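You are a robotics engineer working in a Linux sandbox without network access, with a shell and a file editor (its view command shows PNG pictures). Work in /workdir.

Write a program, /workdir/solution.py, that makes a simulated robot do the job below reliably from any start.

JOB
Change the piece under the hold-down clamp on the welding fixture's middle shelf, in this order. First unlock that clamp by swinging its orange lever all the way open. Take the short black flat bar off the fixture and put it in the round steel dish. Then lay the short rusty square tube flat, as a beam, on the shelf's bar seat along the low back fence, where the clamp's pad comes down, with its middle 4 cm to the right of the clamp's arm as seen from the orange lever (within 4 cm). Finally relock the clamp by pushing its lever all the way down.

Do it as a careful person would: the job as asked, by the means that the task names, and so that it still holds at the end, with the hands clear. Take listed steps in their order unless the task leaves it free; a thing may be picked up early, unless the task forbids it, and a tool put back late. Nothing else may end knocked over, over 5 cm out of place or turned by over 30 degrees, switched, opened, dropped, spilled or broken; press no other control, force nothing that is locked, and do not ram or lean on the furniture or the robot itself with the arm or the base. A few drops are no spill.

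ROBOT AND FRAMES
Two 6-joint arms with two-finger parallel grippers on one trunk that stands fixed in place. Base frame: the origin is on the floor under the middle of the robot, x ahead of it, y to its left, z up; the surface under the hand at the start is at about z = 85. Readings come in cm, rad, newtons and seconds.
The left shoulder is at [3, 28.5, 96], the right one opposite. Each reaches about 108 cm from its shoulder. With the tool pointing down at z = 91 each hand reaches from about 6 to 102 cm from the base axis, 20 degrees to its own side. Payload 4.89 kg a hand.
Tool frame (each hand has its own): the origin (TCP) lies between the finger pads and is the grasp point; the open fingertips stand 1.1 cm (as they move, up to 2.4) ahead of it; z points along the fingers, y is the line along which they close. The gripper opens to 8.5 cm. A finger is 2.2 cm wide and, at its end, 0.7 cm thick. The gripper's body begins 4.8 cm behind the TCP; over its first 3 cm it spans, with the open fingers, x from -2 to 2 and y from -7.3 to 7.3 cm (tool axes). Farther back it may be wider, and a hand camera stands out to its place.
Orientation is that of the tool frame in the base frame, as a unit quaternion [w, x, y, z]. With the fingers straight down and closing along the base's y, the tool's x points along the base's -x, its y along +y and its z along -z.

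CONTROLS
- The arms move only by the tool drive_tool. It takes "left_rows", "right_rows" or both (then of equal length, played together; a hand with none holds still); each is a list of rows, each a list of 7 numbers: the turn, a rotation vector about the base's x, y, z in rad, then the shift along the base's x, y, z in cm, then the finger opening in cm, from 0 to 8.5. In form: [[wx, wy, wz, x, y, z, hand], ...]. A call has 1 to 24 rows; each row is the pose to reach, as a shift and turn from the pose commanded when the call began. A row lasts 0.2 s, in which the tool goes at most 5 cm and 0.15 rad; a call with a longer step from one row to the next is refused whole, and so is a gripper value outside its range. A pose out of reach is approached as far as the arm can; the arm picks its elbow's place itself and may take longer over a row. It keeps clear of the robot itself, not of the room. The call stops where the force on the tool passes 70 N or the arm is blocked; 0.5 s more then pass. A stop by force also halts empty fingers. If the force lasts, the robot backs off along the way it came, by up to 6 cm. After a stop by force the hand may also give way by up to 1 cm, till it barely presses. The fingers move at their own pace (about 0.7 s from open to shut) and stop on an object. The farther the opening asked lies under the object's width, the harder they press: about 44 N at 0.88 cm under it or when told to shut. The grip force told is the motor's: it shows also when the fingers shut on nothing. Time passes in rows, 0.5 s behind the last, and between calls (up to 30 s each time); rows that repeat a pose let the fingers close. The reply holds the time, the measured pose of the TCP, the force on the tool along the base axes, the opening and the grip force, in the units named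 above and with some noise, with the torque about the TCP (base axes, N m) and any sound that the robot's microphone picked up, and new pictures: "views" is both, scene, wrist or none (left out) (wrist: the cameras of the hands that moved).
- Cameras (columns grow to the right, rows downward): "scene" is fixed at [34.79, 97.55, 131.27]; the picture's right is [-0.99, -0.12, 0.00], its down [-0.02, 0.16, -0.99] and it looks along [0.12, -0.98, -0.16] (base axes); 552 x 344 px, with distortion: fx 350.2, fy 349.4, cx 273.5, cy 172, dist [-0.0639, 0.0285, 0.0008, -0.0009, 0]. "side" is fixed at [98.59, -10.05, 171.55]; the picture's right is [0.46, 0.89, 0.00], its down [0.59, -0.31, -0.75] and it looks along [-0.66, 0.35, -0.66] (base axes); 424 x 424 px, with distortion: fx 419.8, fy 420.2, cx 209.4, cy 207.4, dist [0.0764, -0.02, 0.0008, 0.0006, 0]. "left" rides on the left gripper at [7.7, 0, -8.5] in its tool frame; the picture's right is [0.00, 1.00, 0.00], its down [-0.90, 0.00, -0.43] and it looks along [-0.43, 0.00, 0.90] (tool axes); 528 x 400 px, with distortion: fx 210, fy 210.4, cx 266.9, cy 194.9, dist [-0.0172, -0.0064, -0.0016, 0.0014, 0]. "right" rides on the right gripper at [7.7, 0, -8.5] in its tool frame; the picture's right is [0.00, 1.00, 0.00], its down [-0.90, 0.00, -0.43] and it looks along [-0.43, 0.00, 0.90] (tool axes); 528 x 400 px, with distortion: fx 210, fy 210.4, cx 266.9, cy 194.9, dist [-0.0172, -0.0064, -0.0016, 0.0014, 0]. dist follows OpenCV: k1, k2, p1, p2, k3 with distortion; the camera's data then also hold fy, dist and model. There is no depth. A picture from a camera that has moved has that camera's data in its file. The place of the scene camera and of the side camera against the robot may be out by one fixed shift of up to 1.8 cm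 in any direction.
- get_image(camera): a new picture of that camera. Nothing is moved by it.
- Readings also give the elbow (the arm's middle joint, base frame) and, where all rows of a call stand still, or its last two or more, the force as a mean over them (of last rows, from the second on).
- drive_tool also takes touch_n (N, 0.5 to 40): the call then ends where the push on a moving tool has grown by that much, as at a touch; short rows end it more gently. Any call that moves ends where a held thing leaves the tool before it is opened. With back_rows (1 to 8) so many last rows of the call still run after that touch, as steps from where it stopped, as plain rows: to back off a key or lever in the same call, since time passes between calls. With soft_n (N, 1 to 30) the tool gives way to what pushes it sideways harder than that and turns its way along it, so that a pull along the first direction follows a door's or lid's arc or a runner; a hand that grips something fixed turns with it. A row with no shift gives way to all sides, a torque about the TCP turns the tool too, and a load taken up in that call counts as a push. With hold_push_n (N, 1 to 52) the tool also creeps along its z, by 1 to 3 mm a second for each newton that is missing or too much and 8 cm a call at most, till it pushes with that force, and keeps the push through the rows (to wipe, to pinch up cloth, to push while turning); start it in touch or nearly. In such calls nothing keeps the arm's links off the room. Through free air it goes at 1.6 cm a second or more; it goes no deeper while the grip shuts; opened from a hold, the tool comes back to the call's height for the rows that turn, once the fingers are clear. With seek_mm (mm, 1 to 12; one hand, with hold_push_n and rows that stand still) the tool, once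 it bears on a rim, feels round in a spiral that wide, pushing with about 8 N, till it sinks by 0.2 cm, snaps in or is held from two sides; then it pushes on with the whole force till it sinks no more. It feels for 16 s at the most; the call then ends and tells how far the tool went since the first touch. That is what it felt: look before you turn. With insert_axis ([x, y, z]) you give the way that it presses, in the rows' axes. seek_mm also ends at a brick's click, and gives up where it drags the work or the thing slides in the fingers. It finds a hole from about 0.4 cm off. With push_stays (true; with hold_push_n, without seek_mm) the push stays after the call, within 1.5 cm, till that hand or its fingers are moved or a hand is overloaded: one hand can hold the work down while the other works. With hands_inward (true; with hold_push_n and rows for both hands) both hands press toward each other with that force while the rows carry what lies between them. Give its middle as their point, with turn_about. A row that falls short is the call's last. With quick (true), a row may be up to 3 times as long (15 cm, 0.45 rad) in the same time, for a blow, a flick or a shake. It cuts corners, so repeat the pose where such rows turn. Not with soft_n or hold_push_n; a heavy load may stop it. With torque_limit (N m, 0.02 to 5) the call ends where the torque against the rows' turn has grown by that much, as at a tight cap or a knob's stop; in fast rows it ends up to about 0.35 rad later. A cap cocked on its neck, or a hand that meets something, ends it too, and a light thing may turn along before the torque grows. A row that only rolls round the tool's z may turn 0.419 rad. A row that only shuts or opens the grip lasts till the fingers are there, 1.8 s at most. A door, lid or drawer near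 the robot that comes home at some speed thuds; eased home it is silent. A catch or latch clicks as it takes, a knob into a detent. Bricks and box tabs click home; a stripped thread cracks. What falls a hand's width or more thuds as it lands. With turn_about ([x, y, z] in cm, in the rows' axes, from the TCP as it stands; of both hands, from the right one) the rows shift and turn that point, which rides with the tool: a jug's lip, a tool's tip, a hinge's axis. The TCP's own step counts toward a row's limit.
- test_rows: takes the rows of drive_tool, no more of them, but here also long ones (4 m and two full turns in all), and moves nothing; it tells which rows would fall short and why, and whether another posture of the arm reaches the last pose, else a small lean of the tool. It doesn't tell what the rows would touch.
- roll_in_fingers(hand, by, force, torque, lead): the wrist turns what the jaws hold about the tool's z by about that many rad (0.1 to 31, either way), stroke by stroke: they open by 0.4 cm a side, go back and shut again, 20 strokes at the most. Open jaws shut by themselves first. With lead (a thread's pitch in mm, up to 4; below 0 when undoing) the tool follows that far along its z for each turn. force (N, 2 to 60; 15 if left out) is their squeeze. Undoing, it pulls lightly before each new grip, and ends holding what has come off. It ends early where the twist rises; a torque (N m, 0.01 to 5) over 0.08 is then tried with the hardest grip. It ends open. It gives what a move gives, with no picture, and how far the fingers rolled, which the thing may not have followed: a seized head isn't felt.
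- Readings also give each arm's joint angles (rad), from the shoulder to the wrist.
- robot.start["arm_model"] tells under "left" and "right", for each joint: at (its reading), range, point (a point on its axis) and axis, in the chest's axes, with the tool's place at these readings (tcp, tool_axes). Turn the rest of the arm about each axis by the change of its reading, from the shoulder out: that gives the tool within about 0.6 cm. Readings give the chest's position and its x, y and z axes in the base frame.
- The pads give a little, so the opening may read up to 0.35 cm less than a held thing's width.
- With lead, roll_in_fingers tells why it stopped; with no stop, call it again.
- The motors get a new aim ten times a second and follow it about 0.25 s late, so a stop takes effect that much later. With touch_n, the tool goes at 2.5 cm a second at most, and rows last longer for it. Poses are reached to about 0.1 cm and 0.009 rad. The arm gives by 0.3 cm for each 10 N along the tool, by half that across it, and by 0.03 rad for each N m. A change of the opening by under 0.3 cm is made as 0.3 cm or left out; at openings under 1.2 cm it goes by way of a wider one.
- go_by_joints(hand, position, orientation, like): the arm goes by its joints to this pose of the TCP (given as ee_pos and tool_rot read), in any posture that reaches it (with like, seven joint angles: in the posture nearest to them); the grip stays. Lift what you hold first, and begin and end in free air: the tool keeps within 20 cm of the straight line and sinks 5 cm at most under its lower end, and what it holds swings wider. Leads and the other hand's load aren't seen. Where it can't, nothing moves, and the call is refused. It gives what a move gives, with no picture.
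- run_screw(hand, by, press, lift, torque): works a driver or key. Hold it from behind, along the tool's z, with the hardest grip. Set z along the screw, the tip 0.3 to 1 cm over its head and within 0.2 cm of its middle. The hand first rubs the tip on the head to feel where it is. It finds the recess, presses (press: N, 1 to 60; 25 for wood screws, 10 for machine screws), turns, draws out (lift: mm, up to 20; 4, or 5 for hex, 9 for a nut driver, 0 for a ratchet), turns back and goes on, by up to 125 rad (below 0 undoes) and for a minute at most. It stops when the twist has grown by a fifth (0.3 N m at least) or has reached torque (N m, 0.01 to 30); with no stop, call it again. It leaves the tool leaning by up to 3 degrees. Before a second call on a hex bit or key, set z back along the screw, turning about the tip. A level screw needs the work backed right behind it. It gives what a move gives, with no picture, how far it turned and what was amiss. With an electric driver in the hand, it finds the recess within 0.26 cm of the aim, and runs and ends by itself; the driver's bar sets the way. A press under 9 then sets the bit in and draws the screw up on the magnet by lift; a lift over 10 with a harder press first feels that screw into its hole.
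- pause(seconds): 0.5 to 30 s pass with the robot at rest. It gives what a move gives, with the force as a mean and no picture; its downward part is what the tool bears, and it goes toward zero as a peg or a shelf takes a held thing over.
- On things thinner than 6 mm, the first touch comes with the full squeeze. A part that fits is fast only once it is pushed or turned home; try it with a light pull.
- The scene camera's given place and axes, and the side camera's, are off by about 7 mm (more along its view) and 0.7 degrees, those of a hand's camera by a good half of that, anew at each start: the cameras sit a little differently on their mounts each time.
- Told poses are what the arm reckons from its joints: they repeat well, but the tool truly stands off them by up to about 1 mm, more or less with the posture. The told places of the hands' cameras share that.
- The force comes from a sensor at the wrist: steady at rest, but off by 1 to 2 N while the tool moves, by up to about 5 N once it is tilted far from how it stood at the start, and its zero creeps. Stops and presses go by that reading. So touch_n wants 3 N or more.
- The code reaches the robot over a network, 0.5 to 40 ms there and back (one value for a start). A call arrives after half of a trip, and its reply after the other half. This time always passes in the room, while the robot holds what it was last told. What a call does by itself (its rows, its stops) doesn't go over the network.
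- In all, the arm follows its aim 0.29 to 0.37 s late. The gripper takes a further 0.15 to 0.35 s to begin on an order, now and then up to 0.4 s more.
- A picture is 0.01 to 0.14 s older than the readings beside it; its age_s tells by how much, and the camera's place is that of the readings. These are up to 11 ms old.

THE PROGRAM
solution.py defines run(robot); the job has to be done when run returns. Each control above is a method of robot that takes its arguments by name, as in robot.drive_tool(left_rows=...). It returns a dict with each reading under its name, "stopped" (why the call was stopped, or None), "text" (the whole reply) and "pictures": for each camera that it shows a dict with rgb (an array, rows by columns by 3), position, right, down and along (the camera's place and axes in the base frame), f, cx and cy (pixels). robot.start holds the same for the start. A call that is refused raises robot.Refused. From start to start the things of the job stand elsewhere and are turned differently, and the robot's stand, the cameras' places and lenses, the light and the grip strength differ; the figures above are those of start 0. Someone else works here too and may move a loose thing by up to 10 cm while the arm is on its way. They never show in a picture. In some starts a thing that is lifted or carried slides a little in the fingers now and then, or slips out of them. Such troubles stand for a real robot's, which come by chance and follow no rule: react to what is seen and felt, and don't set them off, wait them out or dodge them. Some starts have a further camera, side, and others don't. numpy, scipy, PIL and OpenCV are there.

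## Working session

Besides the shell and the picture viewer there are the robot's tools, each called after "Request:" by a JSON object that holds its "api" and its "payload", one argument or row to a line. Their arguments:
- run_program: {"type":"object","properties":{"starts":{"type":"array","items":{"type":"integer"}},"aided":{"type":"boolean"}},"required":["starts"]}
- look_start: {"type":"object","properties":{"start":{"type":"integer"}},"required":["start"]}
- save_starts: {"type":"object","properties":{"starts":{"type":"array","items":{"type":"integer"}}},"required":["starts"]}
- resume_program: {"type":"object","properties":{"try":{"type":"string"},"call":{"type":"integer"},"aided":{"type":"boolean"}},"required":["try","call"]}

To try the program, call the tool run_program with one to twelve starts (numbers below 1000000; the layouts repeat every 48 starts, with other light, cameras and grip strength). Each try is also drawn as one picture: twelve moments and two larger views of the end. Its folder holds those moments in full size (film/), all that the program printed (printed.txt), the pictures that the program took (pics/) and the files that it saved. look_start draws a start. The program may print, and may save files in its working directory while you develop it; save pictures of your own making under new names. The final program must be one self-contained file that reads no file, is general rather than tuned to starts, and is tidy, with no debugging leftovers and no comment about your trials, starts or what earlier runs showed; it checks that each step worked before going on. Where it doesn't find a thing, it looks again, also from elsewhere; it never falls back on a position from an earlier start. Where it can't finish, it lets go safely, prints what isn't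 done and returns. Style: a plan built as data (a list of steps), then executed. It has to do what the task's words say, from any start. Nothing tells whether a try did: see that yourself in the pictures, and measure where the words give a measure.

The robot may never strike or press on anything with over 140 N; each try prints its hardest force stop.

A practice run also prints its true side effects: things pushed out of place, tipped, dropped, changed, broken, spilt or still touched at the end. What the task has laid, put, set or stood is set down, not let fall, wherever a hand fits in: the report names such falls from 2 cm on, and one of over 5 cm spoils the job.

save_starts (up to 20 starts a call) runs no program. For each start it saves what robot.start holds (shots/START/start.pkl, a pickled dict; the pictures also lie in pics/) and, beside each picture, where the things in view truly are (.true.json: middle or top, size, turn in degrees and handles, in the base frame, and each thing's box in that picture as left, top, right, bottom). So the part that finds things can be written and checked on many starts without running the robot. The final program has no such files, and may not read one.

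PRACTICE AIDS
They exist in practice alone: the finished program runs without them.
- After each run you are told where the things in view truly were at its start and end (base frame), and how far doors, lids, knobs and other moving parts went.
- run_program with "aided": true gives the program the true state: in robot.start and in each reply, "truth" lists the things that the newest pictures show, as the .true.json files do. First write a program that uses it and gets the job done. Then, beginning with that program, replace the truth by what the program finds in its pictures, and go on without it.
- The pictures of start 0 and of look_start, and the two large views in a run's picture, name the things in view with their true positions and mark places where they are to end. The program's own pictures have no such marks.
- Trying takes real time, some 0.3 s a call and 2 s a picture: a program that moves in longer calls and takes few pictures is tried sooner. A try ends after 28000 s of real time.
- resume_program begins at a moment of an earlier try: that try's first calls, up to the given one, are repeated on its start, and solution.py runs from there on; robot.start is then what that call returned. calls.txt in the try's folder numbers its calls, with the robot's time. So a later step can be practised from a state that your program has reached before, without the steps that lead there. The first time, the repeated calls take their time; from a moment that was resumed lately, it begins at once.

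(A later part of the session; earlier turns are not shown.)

```bash
cd /workdir; cat dev/parts/e_eyes.py; cat dev/parts/a_head.py
```

```text
# ------------------------------------------------------------------ looking

CAMERA = np.array([7.7, 0.0, -8.5])             # the hand's camera in the tool frame
SIGHT = np.array([-0.26, 0.0, 0.966])           # its line of sight that passes clear of the fingers

# What to look at (in the clamp's frame), from how far, and the hand's tilt and roll for it.
TABLE_SIGHTS = [((-17, 2, TABLE_TOP), 42, 15, -45), ((-17, -14, TABLE_TOP), 42, 0, 0),
                ((-17, -32, TABLE_TOP), 42, 15, 45)]
SHELF_SIGHTS = [((4, -2, SHELF_TOP), 27, 30, 0), ((4, -2, SHELF_TOP), 27, 30, 90)]
PLATE_SIGHTS = [((5, -13, TABLE_TOP), 36, 45, 0), ((5, 12, TABLE_TOP), 36, 45, 0)]
# Where to search for a lost piece, and the score from which a sighting is then followed up.
SEARCHES = [(TABLE_SIGHTS, CLEAR), (SHELF_SIGHTS, CLEAR), (PLATE_SIGHTS, FAINT + 0.03)]


class Eyes:
    """Takes the cameras to where they can see, and keeps the room up to date."""

    def __init__(self, robot, room):
        self.robot, self.room = robot, room
        self.left, self.right = room.arms
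        self.measured = False       # whether the fixture's place is known exactly
        self.tried = []             # the pieces as they seemed to lie before each move

    def view(self, spot, distance, tilt=0, roll=0, lean=0, extent=3.0):
        """A picture of a spot in the clamp's frame, from a new place as near to the wished-for one as can be."""
        room = self.room
        point = apply(room.clamp, [spot])[0]
        choices = np.array(list(itertools.product(
            (-15, 0, 15, 30, 45, 60), range(-135, 181, 45), (-40, -20, 0, 20, 40), (1.0, 1.25))))
        poses = np.tile(np.eye(4), (len(choices), 1, 1))
        poses[:, :3, :3] = (room.clamp[:3, :3] @ Rotation.from_euler(
            "YXZ", choices[:, [0, 2, 1]] * [-1, 1, 1], degrees=True).as_matrix() @ DOWN[:3, :3])
        cameras = point - distance * choices[:, 3:] * (poses[:, :3, :3] @ SIGHT)
        poses[:, :3, 3] = cameras - poses[:, :3, :3] @ CAMERA
        costs = np.abs(choices - [tilt, roll, lean, 1.0]) @ [1.0, 0.4, 1.0, 80.0]
        shares = np.linspace(0.3, 1, 15)[:, None]
        sight = room.fixture_distance(point + shares * (cameras[:, None] - point))
        costs += 40 * np.maximum(extent * (1 - shares[:, 0]) + 0.5 - sight, 0).max(axis=1)
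        ranked = []
        for arm, extra in ((self.left, 0), (self.right, 40)):
            free = room.free_at(arm, poses, opening=8.5, load=arm.load)
            stale = 40 * np.all(np.transpose(gap(poses, arm.pose)) < (5, 20), axis=1)
            ranked += [(costs[index] + stale[index] + extra, index, arm)
                       for index in np.flatnonzero(free > room.MARGIN)]
        for _, index, arm in sorted(ranked, key=lambda entry: entry[0])[:4]:
            arm.opening = 8.5 if arm.load is None else arm.opening
            with suppress(NoWay):
                room.travel(arm, poses[index])
                return arm.look()
        raise NoWay("no camera can be taken to where it should look")

    def find_fixture(self):
        """Places the clamp roughly, calibrates the hands' cameras on the table, then measures the clamp."""
        room = self.room
        views = [arm.look() for arm in room.arms]
        fixed = [View(self.robot.get_image(camera=name)["pictures"][name])
                 for name in self.robot.start["pictures"] if name not in ("left", "right")]
        room.clamp = spot_clamp(views + fixed)
        for tilt, y in ((25, 20), (25, 0), (10, 35), (45, 15)):
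            if room.clamp is None:
                room.travel(self.left, shift(34, y, 142) @ turn("y", -tilt) @ DOWN)
                views.append(self.left.look())
                room.clamp = spot_clamp(views + fixed)
        if room.clamp is None:
            raise Trouble("the middle clamp's orange lever is nowhere to be seen")
        table = self.views(TABLE_SIGHTS)
        room.clamp = calibrate(views + table, room.clamp)
        shelf = self.views(SHELF_SIGHTS)
        clamp = fit_clamp(shelf, room.clamp)
        if clamp is None:
            raise Trouble("the shelf could not be measured")
        room.clamp = clamp
        room.dish = find_dish(table, room)
        for piece, pictures in ((TUBE, table), (BAR, shelf)):
            score, seen = find_piece(pictures, piece, room)
            self.note(piece, seen if score > FAINT else None)
        self.measured = True

    def views(self, sights):
        """Pictures from as many of the sights as can be reached."""
        views = []
        for sight in sights:
            with suppress(NoWay):
                views.append(self.view(*sight))
        return views

    def note(self, piece, seen):
        if seen is None:
            self.room.pieces.pop(piece.name, None)
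        else:
            self.room.pieces[piece.name] = seen
        return seen

    def close_view(self, pose, again=False):
        spot = self.room.local(pose)[:3, 3]
        if spot[2] > SHELF_TOP - 3:
            return self.view(spot + (0, -1, 0), 24, tilt=15, roll=45 if again else 90)
        return self.view(spot, 27, tilt=30 * again, roll=45 * again, extent=6.0)

    def confirm(self, piece, sure=True):
        """Looks closely at where a piece is thought to be; twice, unless it surely was there and still is.

        A sighting counts for more where the piece surely was, and for less where moves came to nothing.
        """
        room, expected = self.room, self.note(piece, piece)
        views = [self.close_view(piece.pose)]
        if room.in_dish(piece.pose):
            room.dish = find_dish(views, room)
        score, seen = find_piece(views, piece, room, reach=10)
        if score < CLEAR or not sure or gap(seen.pose, piece.pose)[0] > 2:
            piece = self.note(piece, seen if score > CLEAR else piece)
            views.append(self.close_view(piece.pose, again=True))
            score, seen = find_piece(views, piece, room, reach=6)

        def seen_as(other):
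            return seen is not None and seen.name == other.name and gap(seen.pose, other.pose)[0] < 1.0

        failures = min(sum(map(seen_as, self.tried)), 4)
        return Sighting(score + 0.08 * (sure and seen_as(expected)) - 0.05 * failures, seen)

    def search(self, piece):
        """Yields sightings of a piece from close by: where it was last seen, then wherever it seems to show."""
        room, leads = self.room, []
        if piece.name in room.pieces:
            yield self.confirm(room.pieces[piece.name])
        for sights, least in SEARCHES:
            leads += sightings(self.views(sights), piece, room)
            for _ in range(3):
                score, lead = likeliest(leads)
                if score > least:
                    yield self.confirm(lead, sure=False)
                    leads = [other for other in leads if gap(other.piece.pose, lead.pose)[0] > 5]

    def locate(self, piece):
        """The piece as it lies now; None if there are only faint sightings, the best of which is noted."""
        best = Sighting(FAINT, None)
        for seen in self.search(piece):
            best = likeliest([best, seen])
            self.note(piece, best.piece)
            if best.score > CLEAR:
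                return best.piece
        if best.piece is None:
            raise Trouble(f"the {piece.name} is nowhere to be seen")
        return None

    def locate_dish(self):
        room = self.room
        if room.dish is not None:
            room.dish = find_dish([self.close_view(room.dish)], room)
        if room.dish is None:
            room.dish = find_dish(self.views(TABLE_SIGHTS), room)
        if room.dish is None:
            raise Trouble("the dish is nowhere to be seen")

    def lever_angle(self):
        room = self.room
        for roll, lean in ((90, 20), (45, 0), (-45, -20)):
            room.lever = fit_lever([self.view((-5, 0, 1), 26, tilt=30, roll=roll, lean=lean)], room.clamp)
            if room.lever is not None:
                return room.lever
        raise Trouble("the lever's angle could not be seen")
"""Change the piece under the hold-down clamp on the welding fixture's middle shelf.

The job is the list PLAN at the end of this file.  Lengths are in cm and angles in degrees,
joint angles excepted; a pose is a 4 x 4 matrix in the base frame.  The clamp's frame has its
origin on the lever's pivot, x along the clamp's arm, y to the left and z up.  A piece's frame
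has its origin in the piece's middle and x along its length.
"""
import copy
import itertools
from collections import namedtuple
from contextlib import suppress

import cv2
import numpy as np
from scipy import ndimage
from scipy.optimize import least_squares
from scipy.spatial.distance import cdist
from scipy.spatial.transform import Rotation

# ------------------------------------------------------------------ the shapes of things

Piece = namedtuple("Piece", "name size pose")
BAR = Piece("flat bar", np.array([12.0, 3.2, 1.2]), None)
TUBE = Piece("square tube", np.array([12.0, 2.5, 2.5]), None)

TABLE_Z = 85.0
HOLE_PITCH, HOLE_RADIUS = 5.0, 0.8
DISH_RIM, DISH_HEIGHT, DISH_FLOOR = 7.4, 4.2, 6.4
DISH_SEAT_Z = 2.0       # the bar is longer than the floor is wide and bears on the wall this high up

# In the clamp's frame.
TABLE_TOP, TABLE_FRONT, TABLE_RIGHT, TABLE_LEFT = -34.1, -30.0, -55.0, 45.0
PLATE_TOP, PLATE_FRONT = -32.9, 0.85
SHELF_TOP, SHELF_FRONT, SHELF_BACK, SHELF_RIGHT, SHELF_LEFT = -6.8, -5.55, 15.0, -8.15, 6.6
FENCE_FACE, FENCE_RIGHT, FENCE_LEFT, FENCE_TOP = 11.9, -4.7, 7.4, -1.75
HANDLE_MIDDLE, HANDLE_SIZE = np.array([-9.05, 0.0, -2.7]), np.array([6.6, 1.2, 2.0])
LEVER_SHUT, LEVER_OPEN = 0.0, 58.0
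TUBE_OFFSET = -4.0

# Boxes as (x from, x to, y from, y to, z from, z to).
FIXTURE_BOXES = [
    (-200, 200, -200, 200, -60, TABLE_TOP),
    (PLATE_FRONT - 0.2, 19, -43.3, 47.3, TABLE_TOP, PLATE_TOP),
    *((x - 1.25, x + 1.25, y - 1.25, y + 1.25, PLATE_TOP, -30.1)                # pins in the base plate
      for x, y in ((2.7, -16.3), (12.7, -11.3), (2.7, 23.7), (12.7, 18.7))),
    (2.7, 15, -2.9, 9.2, PLATE_TOP, -31.1),                                   # flanges on it
    (7, 20, -42, -30, PLATE_TOP, -31), (6.5, 20, 38.5, 50, PLATE_TOP, -31),
    (SHELF_FRONT, SHELF_BACK, SHELF_RIGHT - 0.5, SHELF_LEFT, -7.8, SHELF_TOP),
    (FENCE_FACE, 12.5, FENCE_RIGHT - 0.8, FENCE_LEFT, SHELF_TOP, FENCE_TOP),
    (-4.7, 3.3, -1.6, 1.6, SHELF_TOP, 1.0),                                 # the clamp's body
    (7, 12.5, -0.5, 5, TABLE_TOP, -7.8),                                    # the shelf's leg
    (-3.5, 23, -32.8, -20.2, -15.6, -14.2), (-3.9, 23, 20.5, 33.5, -15.6, -14.2),   # side shelves
    (8.5, 14, -29, -23.5, TABLE_TOP, -16), (8.5, 14, 25, 30.5, TABLE_TOP, -16),
    (9.5, 15, -40.5, -35, TABLE_TOP, 12), (9.5, 15, 40, 45.5, TABLE_TOP, 12),   # tall posts
    (7.5, 15, -50, -24, 11, 27), (7.5, 15, 26.5, 52, 11, 27),               # their heads
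    (3.5, 8, -50, -24.5, 17, 22), (3, 8, 27, 52, 12.5, 22),                 # and clamps
    (-29, -15, -71, -57.5, TABLE_TOP, -27), (0, 45, -68, -53, TABLE_TOP, -28),  # spare stock
]
# What would pass for a piece's edge, or hide a piece: on the table and the base plate, and on the shelf.
LOW_CLUTTER = FIXTURE_BOXES[2:] + [(PLATE_FRONT - 0.3, PLATE_FRONT + 0.3, -43, 47, TABLE_TOP, PLATE_TOP)]
SHELF_CLUTTER = [
    *((SHELF_FRONT, SHELF_BACK, y - 0.2, y + 0.2, -7.6, SHELF_TOP) for y in (SHELF_RIGHT, SHELF_LEFT)),
    (SHELF_FRONT - 0.2, SHELF_FRONT + 0.2, SHELF_RIGHT, SHELF_LEFT, -7.6, SHELF_TOP),
    (-5.2, 3, -2.5, 2.5, SHELF_TOP, -6.4), (-4.7, 3.3, -1, 1, SHELF_TOP, 0),
]
SHUT_CLAMP_BOXES = [(-12.4, -4, -0.7, 0.7, -3.8, -1.0), (1, 11.8, -1.2, 1.2, -4.5, 1.5)]
OPEN_CLAMP_BOXES = [(-10, -5.5, -0.7, 0.7, 4.5, 10), (-7.5, 0, -1.5, 1.5, -1, 5.5),
                    (-0.5, 4.5, -1.2, 1.2, -2, 9), (0, 7.5, -1.0, 1.0, 5, 9)]
MAST_BOXES = [(-12, 3, -5, 5, 60, 150), (-12, 10, -10, 10, 138, 162)]       # in the base frame


class Trouble(Exception):
    """Something did not go as meant; the step it happened in may be tried again."""


class NoWay(Trouble):
    """No free way was found for an arm, and it has not moved."""


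# ------------------------------------------------------------------ poses

def shift(x=0.0, y=0.0, z=0.0):
    pose = np.eye(4)
    pose[:3, 3] = x, y, z
    return pose


def turn(axis, degrees):
    pose = np.eye(4)
    pose[:3, :3] = Rotation.from_euler(axis, degrees, degrees=True).as_matrix()
    return pose


def apply(pose, points):
    """Points (n x 3) carried by one pose or by a stack of poses."""
    return np.asarray(points, float) @ np.swapaxes(pose[..., :3, :3], -1, -2) + pose[..., None, :3, 3]


def relative(frame, pose):
    return np.linalg.inv(frame) @ pose


def heading(pose):
    return np.degrees(np.arctan2(pose[1, 0], pose[0, 0]))


def gap(first, second):
    """Distance and angle between two poses, or between two stacks of them."""
    cosine = (np.sum(first[..., :3, :3] * second[..., :3, :3], axis=(-1, -2)) - 1) / 2
    return (np.linalg.norm(first[..., :3, 3] - second[..., :3, 3], axis=-1),
            np.degrees(np.arccos(np.clip(cosine, -1, 1))))


def between(first, second, shares):
    """Poses on the straight way from one pose to another."""
    shares = np.asarray(shares, float)[:, None]
    spin = Rotation.from_matrix(second[:3, :3] @ first[:3, :3].T).as_rotvec()
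    poses = np.tile(np.eye(4), (len(shares), 1, 1))
    poses[:, :3, :3] = Rotation.from_rotvec(shares * spin).as_matrix() @ first[:3, :3]
    poses[:, :3, 3] = first[:3, 3] + shares * (second[:3, 3] - first[:3, 3])
    return poses


def corners(piece):
    return apply(piece.pose, list(itertools.product(*zip(-piece.size / 2, piece.size / 2))))


def resting(piece, pose, floor):
    """The pose, raised or lowered until the piece's lowest corner is at the height floor."""
    return shift(z=floor - corners(piece._replace(pose=pose))[:, 2].min()) @ pose


DOWN = turn("y", 180)       # fingers down, the camera looking ahead along x
```

```bash
cd /workdir; cat dev/parts/c_vision.py; cat /tmp/m_any.txt | tail -5
```

```text
# ------------------------------------------------------------------ finding the fixture

Blob = namedtuple("Blob", "view pixel match")


def handle_outline(view, clamp, angle=LEVER_SHUT):
    """The pixels that the orange handle covers; its edges are well rounded."""
    half = HANDLE_SIZE / 2
    points = [sign * (half - 0.4 * (1 - face)) for face in np.eye(3) for sign in itertools.product((-1, 1), repeat=3)]
    return view.outline(apply(clamp @ turn("y", angle) @ shift(*HANDLE_MIDDLE), points))


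def overlap(first, second):
    return np.count_nonzero(first & second) / max(np.count_nonzero(first | second), 1)


def clamp_behind(view, pixel):
    """The clamp's frame if its shut handle is what shows at that pixel."""
    point = view.on_level(pixel[None], TABLE_Z - TABLE_TOP + HANDLE_MIDDLE[2])[0]
    return shift(*point - HANDLE_MIDDLE)


def handle_blobs(view):
    """The orange patches in a picture that have the shape of the shut handle."""
    labels, _ = ndimage.label(view.orange())
    blobs = []
    for label in np.flatnonzero(np.bincount(labels.ravel()) > 20)[1:]:
        patch = labels == label
        pixel = np.argwhere(patch).mean(axis=0)[::-1]
        blobs.append(Blob(view, pixel, overlap(patch, handle_outline(view, clamp_behind(view, pixel)))))
    return [blob for blob in blobs if blob.match > 0.45]


def spot_clamp(views):
    """The clamp's frame, roughly, from where at least two pictures show its handle; or None."""
    blobs = [blob for view in views for blob in handle_blobs(view)]

    def errors(clamp, group):
        middle = apply(clamp, [HANDLE_MIDDLE])[0]
        return np.array([(blob.view.project(middle) - blob.pixel) / blob.view.focus for blob in group])

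    guesses = [clamp_behind(blob.view, blob.pixel) for blob in blobs]
    groups = [[blob for blob, error in zip(blobs, errors(guess, blobs)) if np.hypot(*error) < 0.06]
              for guess in guesses]
    support = [sum(blob.match for blob in group) for group in groups]
    if max(support, default=0) < 1.45:
        return None
    best = np.argmax(support)
    fit = least_squares(lambda place: errors(shift(*place) @ guesses[best], groups[best]).ravel(), [0.0, 0.0])
    return shift(*fit.x) @ guesses[best]


def table_holes(view, clamp):
    """The pixels of the middles of the holes in the table's free front part."""
    step = 0.125
    xs, ys = np.arange(TABLE_FRONT + 0.5, PLATE_FRONT - 1.5, step), np.arange(TABLE_RIGHT, TABLE_LEFT, step)
    table = clamp @ shift(z=TABLE_TOP)
    shade, seen = view.plan(table, xs, ys)
    along_x, along_y = np.gradient(shade.mean(axis=-1), step)
    lines = (along_x + 1j * along_y) ** 2 / (along_x ** 2 + along_y ** 2 + 0.3 ** 2)    # which way edges run
    offsets = np.add.outer(np.arange(-10, 11), 1j * np.arange(-10, 11)) * step
    ring = np.exp(2j * np.angle(offsets) - ((np.abs(offsets) - HOLE_RADIUS) / 0.15) ** 2)
    ring /= np.abs(ring).sum()
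    roundness = cv2.filter2D(lines.real, -1, ring.real) + cv2.filter2D(lines.imag, -1, ring.imag)
    roundness *= ndimage.minimum_filter(seen, 21) > 0.99
    peaks = np.argwhere((roundness > 0.35) & (roundness == ndimage.maximum_filter(roundness, 21)))
    rows, columns = np.clip(peaks, 1, np.array(roundness.shape) - 2).T

    def summit(down, right):
        before, after = roundness[rows - down, columns - right], roundness[rows + down, columns + right]
        return step * (after - before) / (4 * roundness[rows, columns] - 2 * before - 2 * after + 1e-6)

    return view.project(apply(table, np.column_stack([xs[rows] + summit(1, 0), ys[columns] + summit(0, 1), 0 * rows])))


def calibrate(views, clamp):
    """Corrects the mounts of the hands' cameras until the table's holes show on a true grid.

    Returns the clamp's frame, turned square to that grid.
    """
    arms = list({view.arm.side: view.arm for view in views}.values())
    holes = [table_holes(view, clamp) for view in views]
    if sum(len(pixels) for pixels in holes) < 60:
        raise Trouble("too few of the table's holes can be seen")
    points = np.vstack([view.on_level(pixels, TABLE_Z) for view, pixels in zip(views, holes) if len(pixels)])

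    def phases(yaw):
        return np.exp(2j * np.pi * apply(turn("z", -yaw), points)[:, :2] / HOLE_PITCH).mean(axis=0)

    yaw = max(np.arange(-20, 20.1, 0.25), key=lambda yaw: np.abs(phases(yaw)).sum())
    grid = turn("z", yaw) @ shift(*np.angle(phases(yaw)) * HOLE_PITCH / (2 * np.pi), TABLE_Z)
    nodes = np.round(apply(np.linalg.inv(grid), points) / HOLE_PITCH) * HOLE_PITCH
    nodes = np.split(nodes, np.cumsum([len(pixels) for pixels in holes])[:-1])

    def errors(values):
        for arm, change in zip(arms, values[3:].reshape(-1, 6)):
            arm.mount = shift(*change[:3]) @ turn("xyz", change[3:])
        frame = grid @ shift(*values[:2]) @ turn("z", values[2])
        return np.concatenate([(view.project(apply(frame, spots)) - pixels).ravel()
                               for view, spots, pixels in zip(views, nodes, holes)] + [0.3 * values[3:]])

    fit = least_squares(errors, np.zeros(3 + 6 * len(arms)), loss="cauchy", f_scale=0.4)
    DEBUG.update(fit=fit, holes=holes, grid=grid @ shift(*fit.x[:2]) @ turn("z", fit.x[2]))
    if np.median(np.abs(errors(fit.x))) > 0.6:
        raise Trouble("the table's holes do not show on a grid")
    for arm in arms:
        arm.table_tone = np.median(np.vstack([
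            view.sample(view.tone, view.project(apply(grid, spots + (2.5, 0, 0)))[None])[0]
            for view, spots in zip(views, nodes) if view.arm is arm and len(spots)] or [arm.table_tone]), axis=0)
    return shift(*clamp[:3, 3]) @ turn("z", yaw + fit.x[2])
DEBUG = {}


# ------------------------------------------------------------------ fitting shapes to edges

FAINT_EDGE = 0.05       # a slope of a picture's shade, per pixel, that counts as half an edge
LEVEL = np.array([0.2, 0.2, 0, 0, 0, 2.0])      # the spread of the search for a thing on a known level


def stretches(*points):
    """A line through points, cut into stretches (n x 2 x 3) about 3 cm long."""
    cuts = [np.linspace(a, b, max(round(np.linalg.norm(np.subtract(b, a)) / 3), 1) + 1)
            for a, b in zip(points, points[1:])]
    return np.array([line[index:index + 2] for line in cuts for index in range(len(line) - 1)])


def edge_strength(view, poses, lines):
    """For each pose and stretch: how clearly an edge runs there, and how well it can be seen, both up to 1."""
    ends = view.project(apply(poses, lines.reshape(-1, 3))).astype(np.float32).reshape(len(poses), -1, 2, 2)
    run = ends[:, :, 1:] - ends[:, :, :1]
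    pixels = ends[:, :, :1] + np.linspace(0.08, 0.92, 8, dtype=np.float32)[:, None] * run
    length = np.linalg.norm(run, axis=-1, keepdims=True)
    slopes, seen = view.sample(view.slopes, pixels), view.sample(view.clear, pixels)
    across = (slopes[..., :3] * run[..., 1:] - slopes[..., 3:] * run[..., :1]) / (length + 1e-3)
    across *= (seen / (np.linalg.norm(slopes, axis=-1) + FAINT_EDGE))[..., None]
    return (np.linalg.norm(across.sum(axis=2), axis=-1) / (seen.sum(axis=2) + 1e-3),
            seen.mean(axis=2) * np.minimum(length[..., 0, 0] / 10, 1))


def match(views, poses, lines, weigh=lambda cameras: 1.0):
    """For each pose, how well the pictures bear out a shape's edges; weigh(cameras) tells which count."""
    if len(poses) > 2000:
        return np.concatenate([match(views, part, lines, weigh) for part in np.array_split(poses, len(poses) // 1000)])
    total, count, least = np.zeros(len(poses)), 0.0, 1.0
    for view in views:
        strength, seen = edge_strength(view, poses, lines)
        weights = weigh(apply(np.linalg.inv(poses), view.pose[None, :3, 3])[:, 0]) * np.ones_like(seen)
        total += (strength * seen * weights).sum(axis=1)
        count += (seen * np.maximum(weights, 0)).sum(axis=1)
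        least = np.maximum(least, 0.7 * np.maximum(weights, 0).sum(axis=1))
    return total / np.maximum(count, least)


def climb(score, pose, spread, frame=None):
    """The best-scoring pose near a given one, and its score.

    spread tells how far to look along and round the axes of frame (the base's, at the pose).
    """
    random = np.random.default_rng(0)
    frame = shift(*pose[:3, 3]) if frame is None else frame
    for scale in 0.75 ** np.arange(10):
        steps = np.vstack([np.zeros(6), random.normal(size=(30 * np.count_nonzero(spread), 6)) * spread * scale])
        nudges = np.tile(np.eye(4), (len(steps), 1, 1))
        nudges[:, :3, :3] = Rotation.from_rotvec(steps[:, 3:], degrees=True).as_matrix()
        nudges[:, :3, 3] = steps[:, :3]
        poses = frame @ nudges @ relative(frame, pose)
        scores = score(poses)
        pose = poses[scores.argmax()]
    return pose, scores.max()


def lattice(frame, area, steps, yaws=(0,)):
    """Poses all over an area (x from, x to, y from, y to) of a frame's xy plane."""
    low, high = np.reshape(area, (2, 2)).T
    reach = np.linalg.norm(high - low) / 2
    grid = np.stack(np.meshgrid(*(np.arange(-reach, reach, step) for step in steps), [0.0]), axis=-1).reshape(-1, 3)
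    stacks = []
    for yaw in yaws:
        points = apply(shift(*(low + high) / 2) @ turn("z", yaw), grid)
        points = points[((points[:, :2] > low) & (points[:, :2] < high)).all(axis=1)]
        stacks.append(np.tile(frame @ turn("z", yaw), (len(points), 1, 1)))
        stacks[-1][:, :3, 3] = apply(frame, points)
    return np.concatenate(stacks)


def best_apart(poses, scores, count):
    """The best-scoring poses, leaving out those close to a better one."""
    poses, chosen = poses[np.argsort(-scores)[:200 * count]], []
    while len(poses) and len(chosen) < count:
        chosen.append(poses[0])
        poses = poses[(gap(poses, poses[0])[0] > 1.0) | (np.abs(poses[:, :3, 0] @ poses[0, :3, 0]) < 0.985)]
    return chosen


# ------------------------------------------------------------------ finding the loose things

TONES = {BAR.name: (-0.35, -0.052), TUBE.name: (-0.07, 0.066)}      # brightness and redness, against the table's
TONE_SPREAD = np.array([0.5, 0.025])        # shadows change the brightness much and the redness little
CLEAR, FAINT = 0.36, 0.21       # the score of a sighting that leaves no doubt, and the least that may be true

Sighting = namedtuple("Sighting", "score piece")


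def box_edges(views, size):
    """The function that scores poses of a box by its edges, which must not run on past its ends."""
    lines, faces, worth = [], [], []
    for axis, signs in itertools.product(range(3), itertools.product((-1, 1), repeat=2)):
        face, way = np.insert(signs, axis, 0), np.eye(3)[axis]
        middle, half = face * size / 2, size[axis] / 2
        beyond = [(-half - 3, -half - 0.5, -0.5), (half + 0.5, half + 3, -0.5)]
        spans = [(-half, half, 1.5)] if axis else [(-half, half, 1.0), *beyond]
        for first, last, weight in spans:
            for line in stretches(middle + first * way, middle + last * way):
                lines.append(line)
                faces.append(face)
                worth.append(weight)

    def weigh(cameras):
        facing = (cameras[:, None] * np.array(faces) > size / 2).sum(axis=-1)
        return np.array([0.0, 1.0, 0.6])[facing] * worth

    return lambda poses: match(views, poses, np.array(lines), weigh)


def likeness(views, poses, piece):
    """For each pose, how well the top face shows the piece's colour, up to 1."""
    length, width, height = piece.size
    spots = [(x * (length / 2 - 0.6), y * (width / 2 - 0.5), height / 2)
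             for x in np.linspace(-1, 1, 9) for y in (-1, 1)]
    total, count = np.zeros(len(poses)), 0.0
    for view in views:
        pixels = view.project(apply(poses, spots))
        errors = (view.sample(view.tone, pixels) - view.arm.table_tone - TONES[piece.name]) / TONE_SPREAD
        seen = view.sample(view.clear, pixels)
        total, count = total + (seen * np.exp(-0.5 * (errors ** 2).sum(axis=-1))).sum(axis=1), count + seen.sum(axis=1)
    return (total / np.maximum(count, 0.7 * len(spots))) ** 0.75


def tipped(poses, size, clamp):
    """Level poses on the base plate, tipped down to the table where their middle is out over its edge."""
    edge = clamp @ shift(PLATE_FRONT, 0, PLATE_TOP)
    local = relative(edge, poses)
    overhang = np.abs(local[:, 0, :2]) @ size[:2] / 2 - local[:, 0, 3]
    angles = np.arcsin((PLATE_TOP - TABLE_TOP) / np.maximum(overhang, 2.5)) * (local[:, 0, 3] < 0)
    tips = np.tile(np.eye(4), (len(poses), 1, 1))
    tips[:, :3, :3] = Rotation.from_rotvec(np.outer(angles, (0, -1, 0))).as_matrix()
    return edge @ tips @ local


def find_box(views, piece, clamp, floor, area):
    """The likeliest poses, with their scores, of a piece that lies on a floor with its middle in an area."""
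    _, width, height = piece.size
    edges = box_edges(views, piece.size)

    def lie(poses):
        return tipped(poses, piece.size, clamp) if floor == PLATE_TOP else poses

    def score(poses):
        return edges(lie(poses)) * likeness(views, lie(poses), piece)

    sides = np.vstack([stretches((-4.5, y, height / 2), (4.5, y, height / 2)) for y in (-width / 2, width / 2)])
    poses = lattice(clamp @ shift(z=floor + height / 2), area, (2.5, 0.3), range(0, 180, 4))
    alike = likeness(views, lie(poses), piece) if len(poses) else np.empty(0)
    poses, alike = poses[alike > 0.35], alike[alike > 0.35]
    if not len(poses):
        return []
    rough = best_apart(poses, match(views, lie(poses), sides) * alike, 60)
    slid = np.array([pose @ shift(x) for pose in rough for x in np.arange(-4, 4.1, 0.25)])
    found = [climb(score, pose, LEVEL) for pose in best_apart(slid, score(slid), 6)]
    return [(best, lie(pose[None])[0]) for pose, best in found]


def places(room):
    """Where a piece may lie: the height of its underside and the area of its middle, in the clamp's frame."""
    found = [(SHELF_TOP, (SHELF_FRONT, FENCE_FACE - 0.4, SHELF_RIGHT - 0.5, SHELF_LEFT)),
             (TABLE_TOP, (TABLE_FRONT + 2, PLATE_FRONT - 0.5, TABLE_RIGHT + 2, TABLE_LEFT)),
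             (PLATE_TOP, (PLATE_FRONT - 6, 14, -30, 30))]
    if room.dish is not None:
        x, y, z = room.local(room.dish)[:3, 3]
        found.append((z + DISH_SEAT_Z - 0.4, (x - 1.5, x + 1.5, y - 1.5, y + 1.5)))
    return found


def can_lie(piece, floor, room):
    """Whether a piece that seems to lie on a floor can really do so."""
    xs = apply(np.linalg.inv(room.clamp), corners(piece))[:, 0]
    if floor == TABLE_TOP:
        return (xs.mean() > TABLE_FRONT + 2 and xs.max() < PLATE_FRONT + 0.6
                and (room.dish is None or gap(piece.pose, room.dish)[0] > DISH_RIM))
    return floor != PLATE_TOP or xs.max() > PLATE_FRONT - 0.3


def sightings(views, piece, room, reach=None):
    """Where the piece may lie now, within reach of where it was or anywhere; a fallen bar may stand on edge."""
    length, width, height = piece.size
    sizes = {0: piece.size, 90: np.array([length, height, width])} if width > height else {0: piece.size}
    near = None if reach is None else room.local(piece.pose)[:3, 3]
    found = []
    for (floor, area), (roll, size) in itertools.product(places(room), sizes.items()):
        if roll and floor == SHELF_TOP:
            continue
        if reach is not None:
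            area = np.clip(np.reshape(area, (2, 2)), near[:2, None] - reach, near[:2, None] + reach)
            if abs(near[2] - floor) > 8 or np.ptp(area, axis=1).min() < 0.5:
                continue
        clutter = SHELF_CLUTTER + room.clamp_boxes() if floor == SHELF_TOP else LOW_CLUTTER
        box, bare = piece._replace(size=size), [view.without(room.clamp, clutter) for view in views]
        found += [Sighting(score - 0.05 * bool(roll), piece._replace(pose=pose @ turn("x", roll)))
                  for score, pose in find_box(bare, box, room.clamp, floor, area)
                  if can_lie(box._replace(pose=pose), floor, room)]
    DEBUG["piece"] = sorted([(s, p.pose) for s, p in found], key=lambda entry: -entry[0])
    return found


def likeliest(found):
    return max(found, key=lambda seen: seen.score, default=Sighting(0.0, None))


def find_piece(views, piece, room, reach=None):
    """The likeliest sighting of a piece; if it is looked for near where it was, with the same end and side up."""
    score, seen = likeliest(sightings(views, piece, room, reach))
    if seen is not None and reach is not None:
        rolls = range(0, 360, 180 if piece.size[1] > piece.size[2] else 90)
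        alike = [seen.pose @ turn("z", end) @ turn("x", roll) for end in (0, 180) for roll in rolls]
        seen = seen._replace(pose=min(alike, key=lambda pose: gap(pose, piece.pose)[1]))
    return Sighting(score, seen)


def fit_held(view, load):
    """The piece in the hand as it lies now: it may have slid along or out, or turned between the fingers."""
    edges, meant = box_edges([view], load.size), view.tool @ load.pose

    def score(poses):
        """Of poses that look alike, the one nearest to the meant grip is believed."""
        slide = np.abs(relative(poses, view.tool) - np.linalg.inv(load.pose))[:, :3, 3]
        return (edges(poses) - 0.06 * slide[:, 0] - 0.2 * np.minimum(slide[:, 1] + slide[:, 2], 0.95)
                - 0.005 * gap(poses, meant)[1])

    turned = np.array([view.tool @ turn("y", angle) @ shift(z=z) @ load.pose
                       for angle in range(-18, 19, 2) for z in np.arange(-0.2, 2.1, 0.2)])
    poses = (turned[:, None] @ [shift(x) for x in np.arange(-4, 4.01, 0.1)]).reshape(-1, 4, 4)
    pose, _ = climb(score, poses[score(poses).argmax()], np.array([0.1, 0.07, 0.1, 0, 1.0, 0]), view.tool)
    DEBUG["held"] = score(pose[None])[0], score(meant[None])[0]
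    pose = relative(view.tool, pose)
    return load._replace(pose=shift(y=load.pose[1, 3] - pose[1, 3]) @ pose)


def find_dish(views, room):
    """The pose of the dish's foot, near where it was if that is known; or None."""
    ring = np.array([(np.cos(angle), np.sin(angle), 0) for angle in np.linspace(0, 2 * np.pi, 25)])
    rim = np.vstack([stretches(*ring * (DISH_RIM + side) + (0, 0, DISH_HEIGHT - 0.1)) for side in (-0.3, 0.2)])

    def score(poses):
        return match(views, poses, rim)

    area = np.array([(TABLE_FRONT + 2, PLATE_FRONT - 6), (TABLE_RIGHT, TABLE_LEFT)])
    if room.dish is not None:
        area[1] = room.local(room.dish)[1, 3] + np.array([-11, 11])
    poses = lattice(room.clamp @ shift(z=TABLE_TOP), area, (0.35, 0.35))
    found = [climb(score, pose, LEVEL * (1, 1, 0, 0, 0, 0)) for pose in best_apart(poses, score(poses), 3)]
    DEBUG["dish"] = found
    pose, best = max(found, key=lambda entry: entry[1])
    unmoved = room.dish is not None and gap(pose, room.dish)[0] < 1.0
    return pose if best > (0.3 if unmoved else 0.45) else None


def fit_lever(views, clamp):
    """The lever's angle, which is that of a stop if it is close to one; None if the handle does not show."""
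    angles = np.arange(LEVER_SHUT - 5, LEVER_OPEN + 6, 0.5)
    scores = np.zeros(len(angles))
    for view in views:
        outlines = [handle_outline(view, clamp, angle) & (view.clear > 0) for angle in angles]
        orange = view.orange() & ndimage.binary_dilation(np.any(outlines, axis=0), iterations=3)
        scores = np.maximum(scores, [overlap(orange, outline) * (outline.sum() > 300) for outline in outlines])
    angle = angles[scores.argmax()]
    DEBUG["lever"] = scores.max(), angle
    if scores.max() < 0.65:
        return None
    return LEVER_SHUT if angle < LEVER_SHUT + 3.2 else LEVER_OPEN if angle > LEVER_OPEN - 3.2 else angle


def fit_clamp(views, rough):
    """The clamp's frame, from the edges of the shelf, of the clamp's foot and of the fence; or None."""
    def level(z, *points):
        return stretches(*[(x, y, z) for x, y in points])

    lines = np.vstack([
        level(SHELF_TOP, (6, SHELF_RIGHT), (SHELF_FRONT, SHELF_RIGHT), (SHELF_FRONT, -2.5)),
        level(SHELF_TOP + 0.3, (2.85, -0.8), (2.85, -2.4), (-5.1, -2.4), (-5.1, -0.6)),
        level(FENCE_TOP, (FENCE_FACE, FENCE_RIGHT), (FENCE_FACE, 1.0))])

    def score(poses):
        return match(views, poses, lines)

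    poses = lattice(rough, (-2.5, 2.5, -2.5, 2.5), (0.1, 0.1))
    clamp, best = climb(score, poses[score(poses).argmax()], LEVEL * (0.3, 0.3, 0, 0, 0, 0))
    DEBUG["clamp"] = best, np.sort(score(poses[gap(poses, clamp)[0] > 0.45]))[-1]
    return clamp if best > 0.5 else None
ok   43 7 px70,19 hz  flat bar ['flat bar->[ 6.8 -6.4] 83'] [] clock 207.59999999999727 calls 109 cpu 10.7
ok   44 7 px55,14 hz  rusty tube end ['rusty tube end->[-19.3   3.5] -73'] [] clock 203.39999999999756 calls 107 cpu 11.9
ok   45 7 px50,19 hz  dish ['dish->[-17. -39.]'] ['1x the dish is not where it was.'] clock 205.3999999999974 calls 109 cpu 11.5
ok   46 7 px80,19 hz (np.float64(0.82), [-5.6, -7.8, -7.6], np.float64(-5.3), np.float64(6.9), 'left', 'flat bar') slip flat bar ['slip [-19. -31. -34.]'] ['1x the left arm was held up: left the tool.', '1x The flat bar slipped out of the left hand.'] clock 330.5999999999917 calls 155 cpu 15.9
ok   47 7 px50,19 hz  slip rusty tube end ['slip [-17. -10. -33.]'] ['1x the fingers did not close squarely on the square tube.'] clock 249.9999999999955 calls 128 cpu 15.6
```

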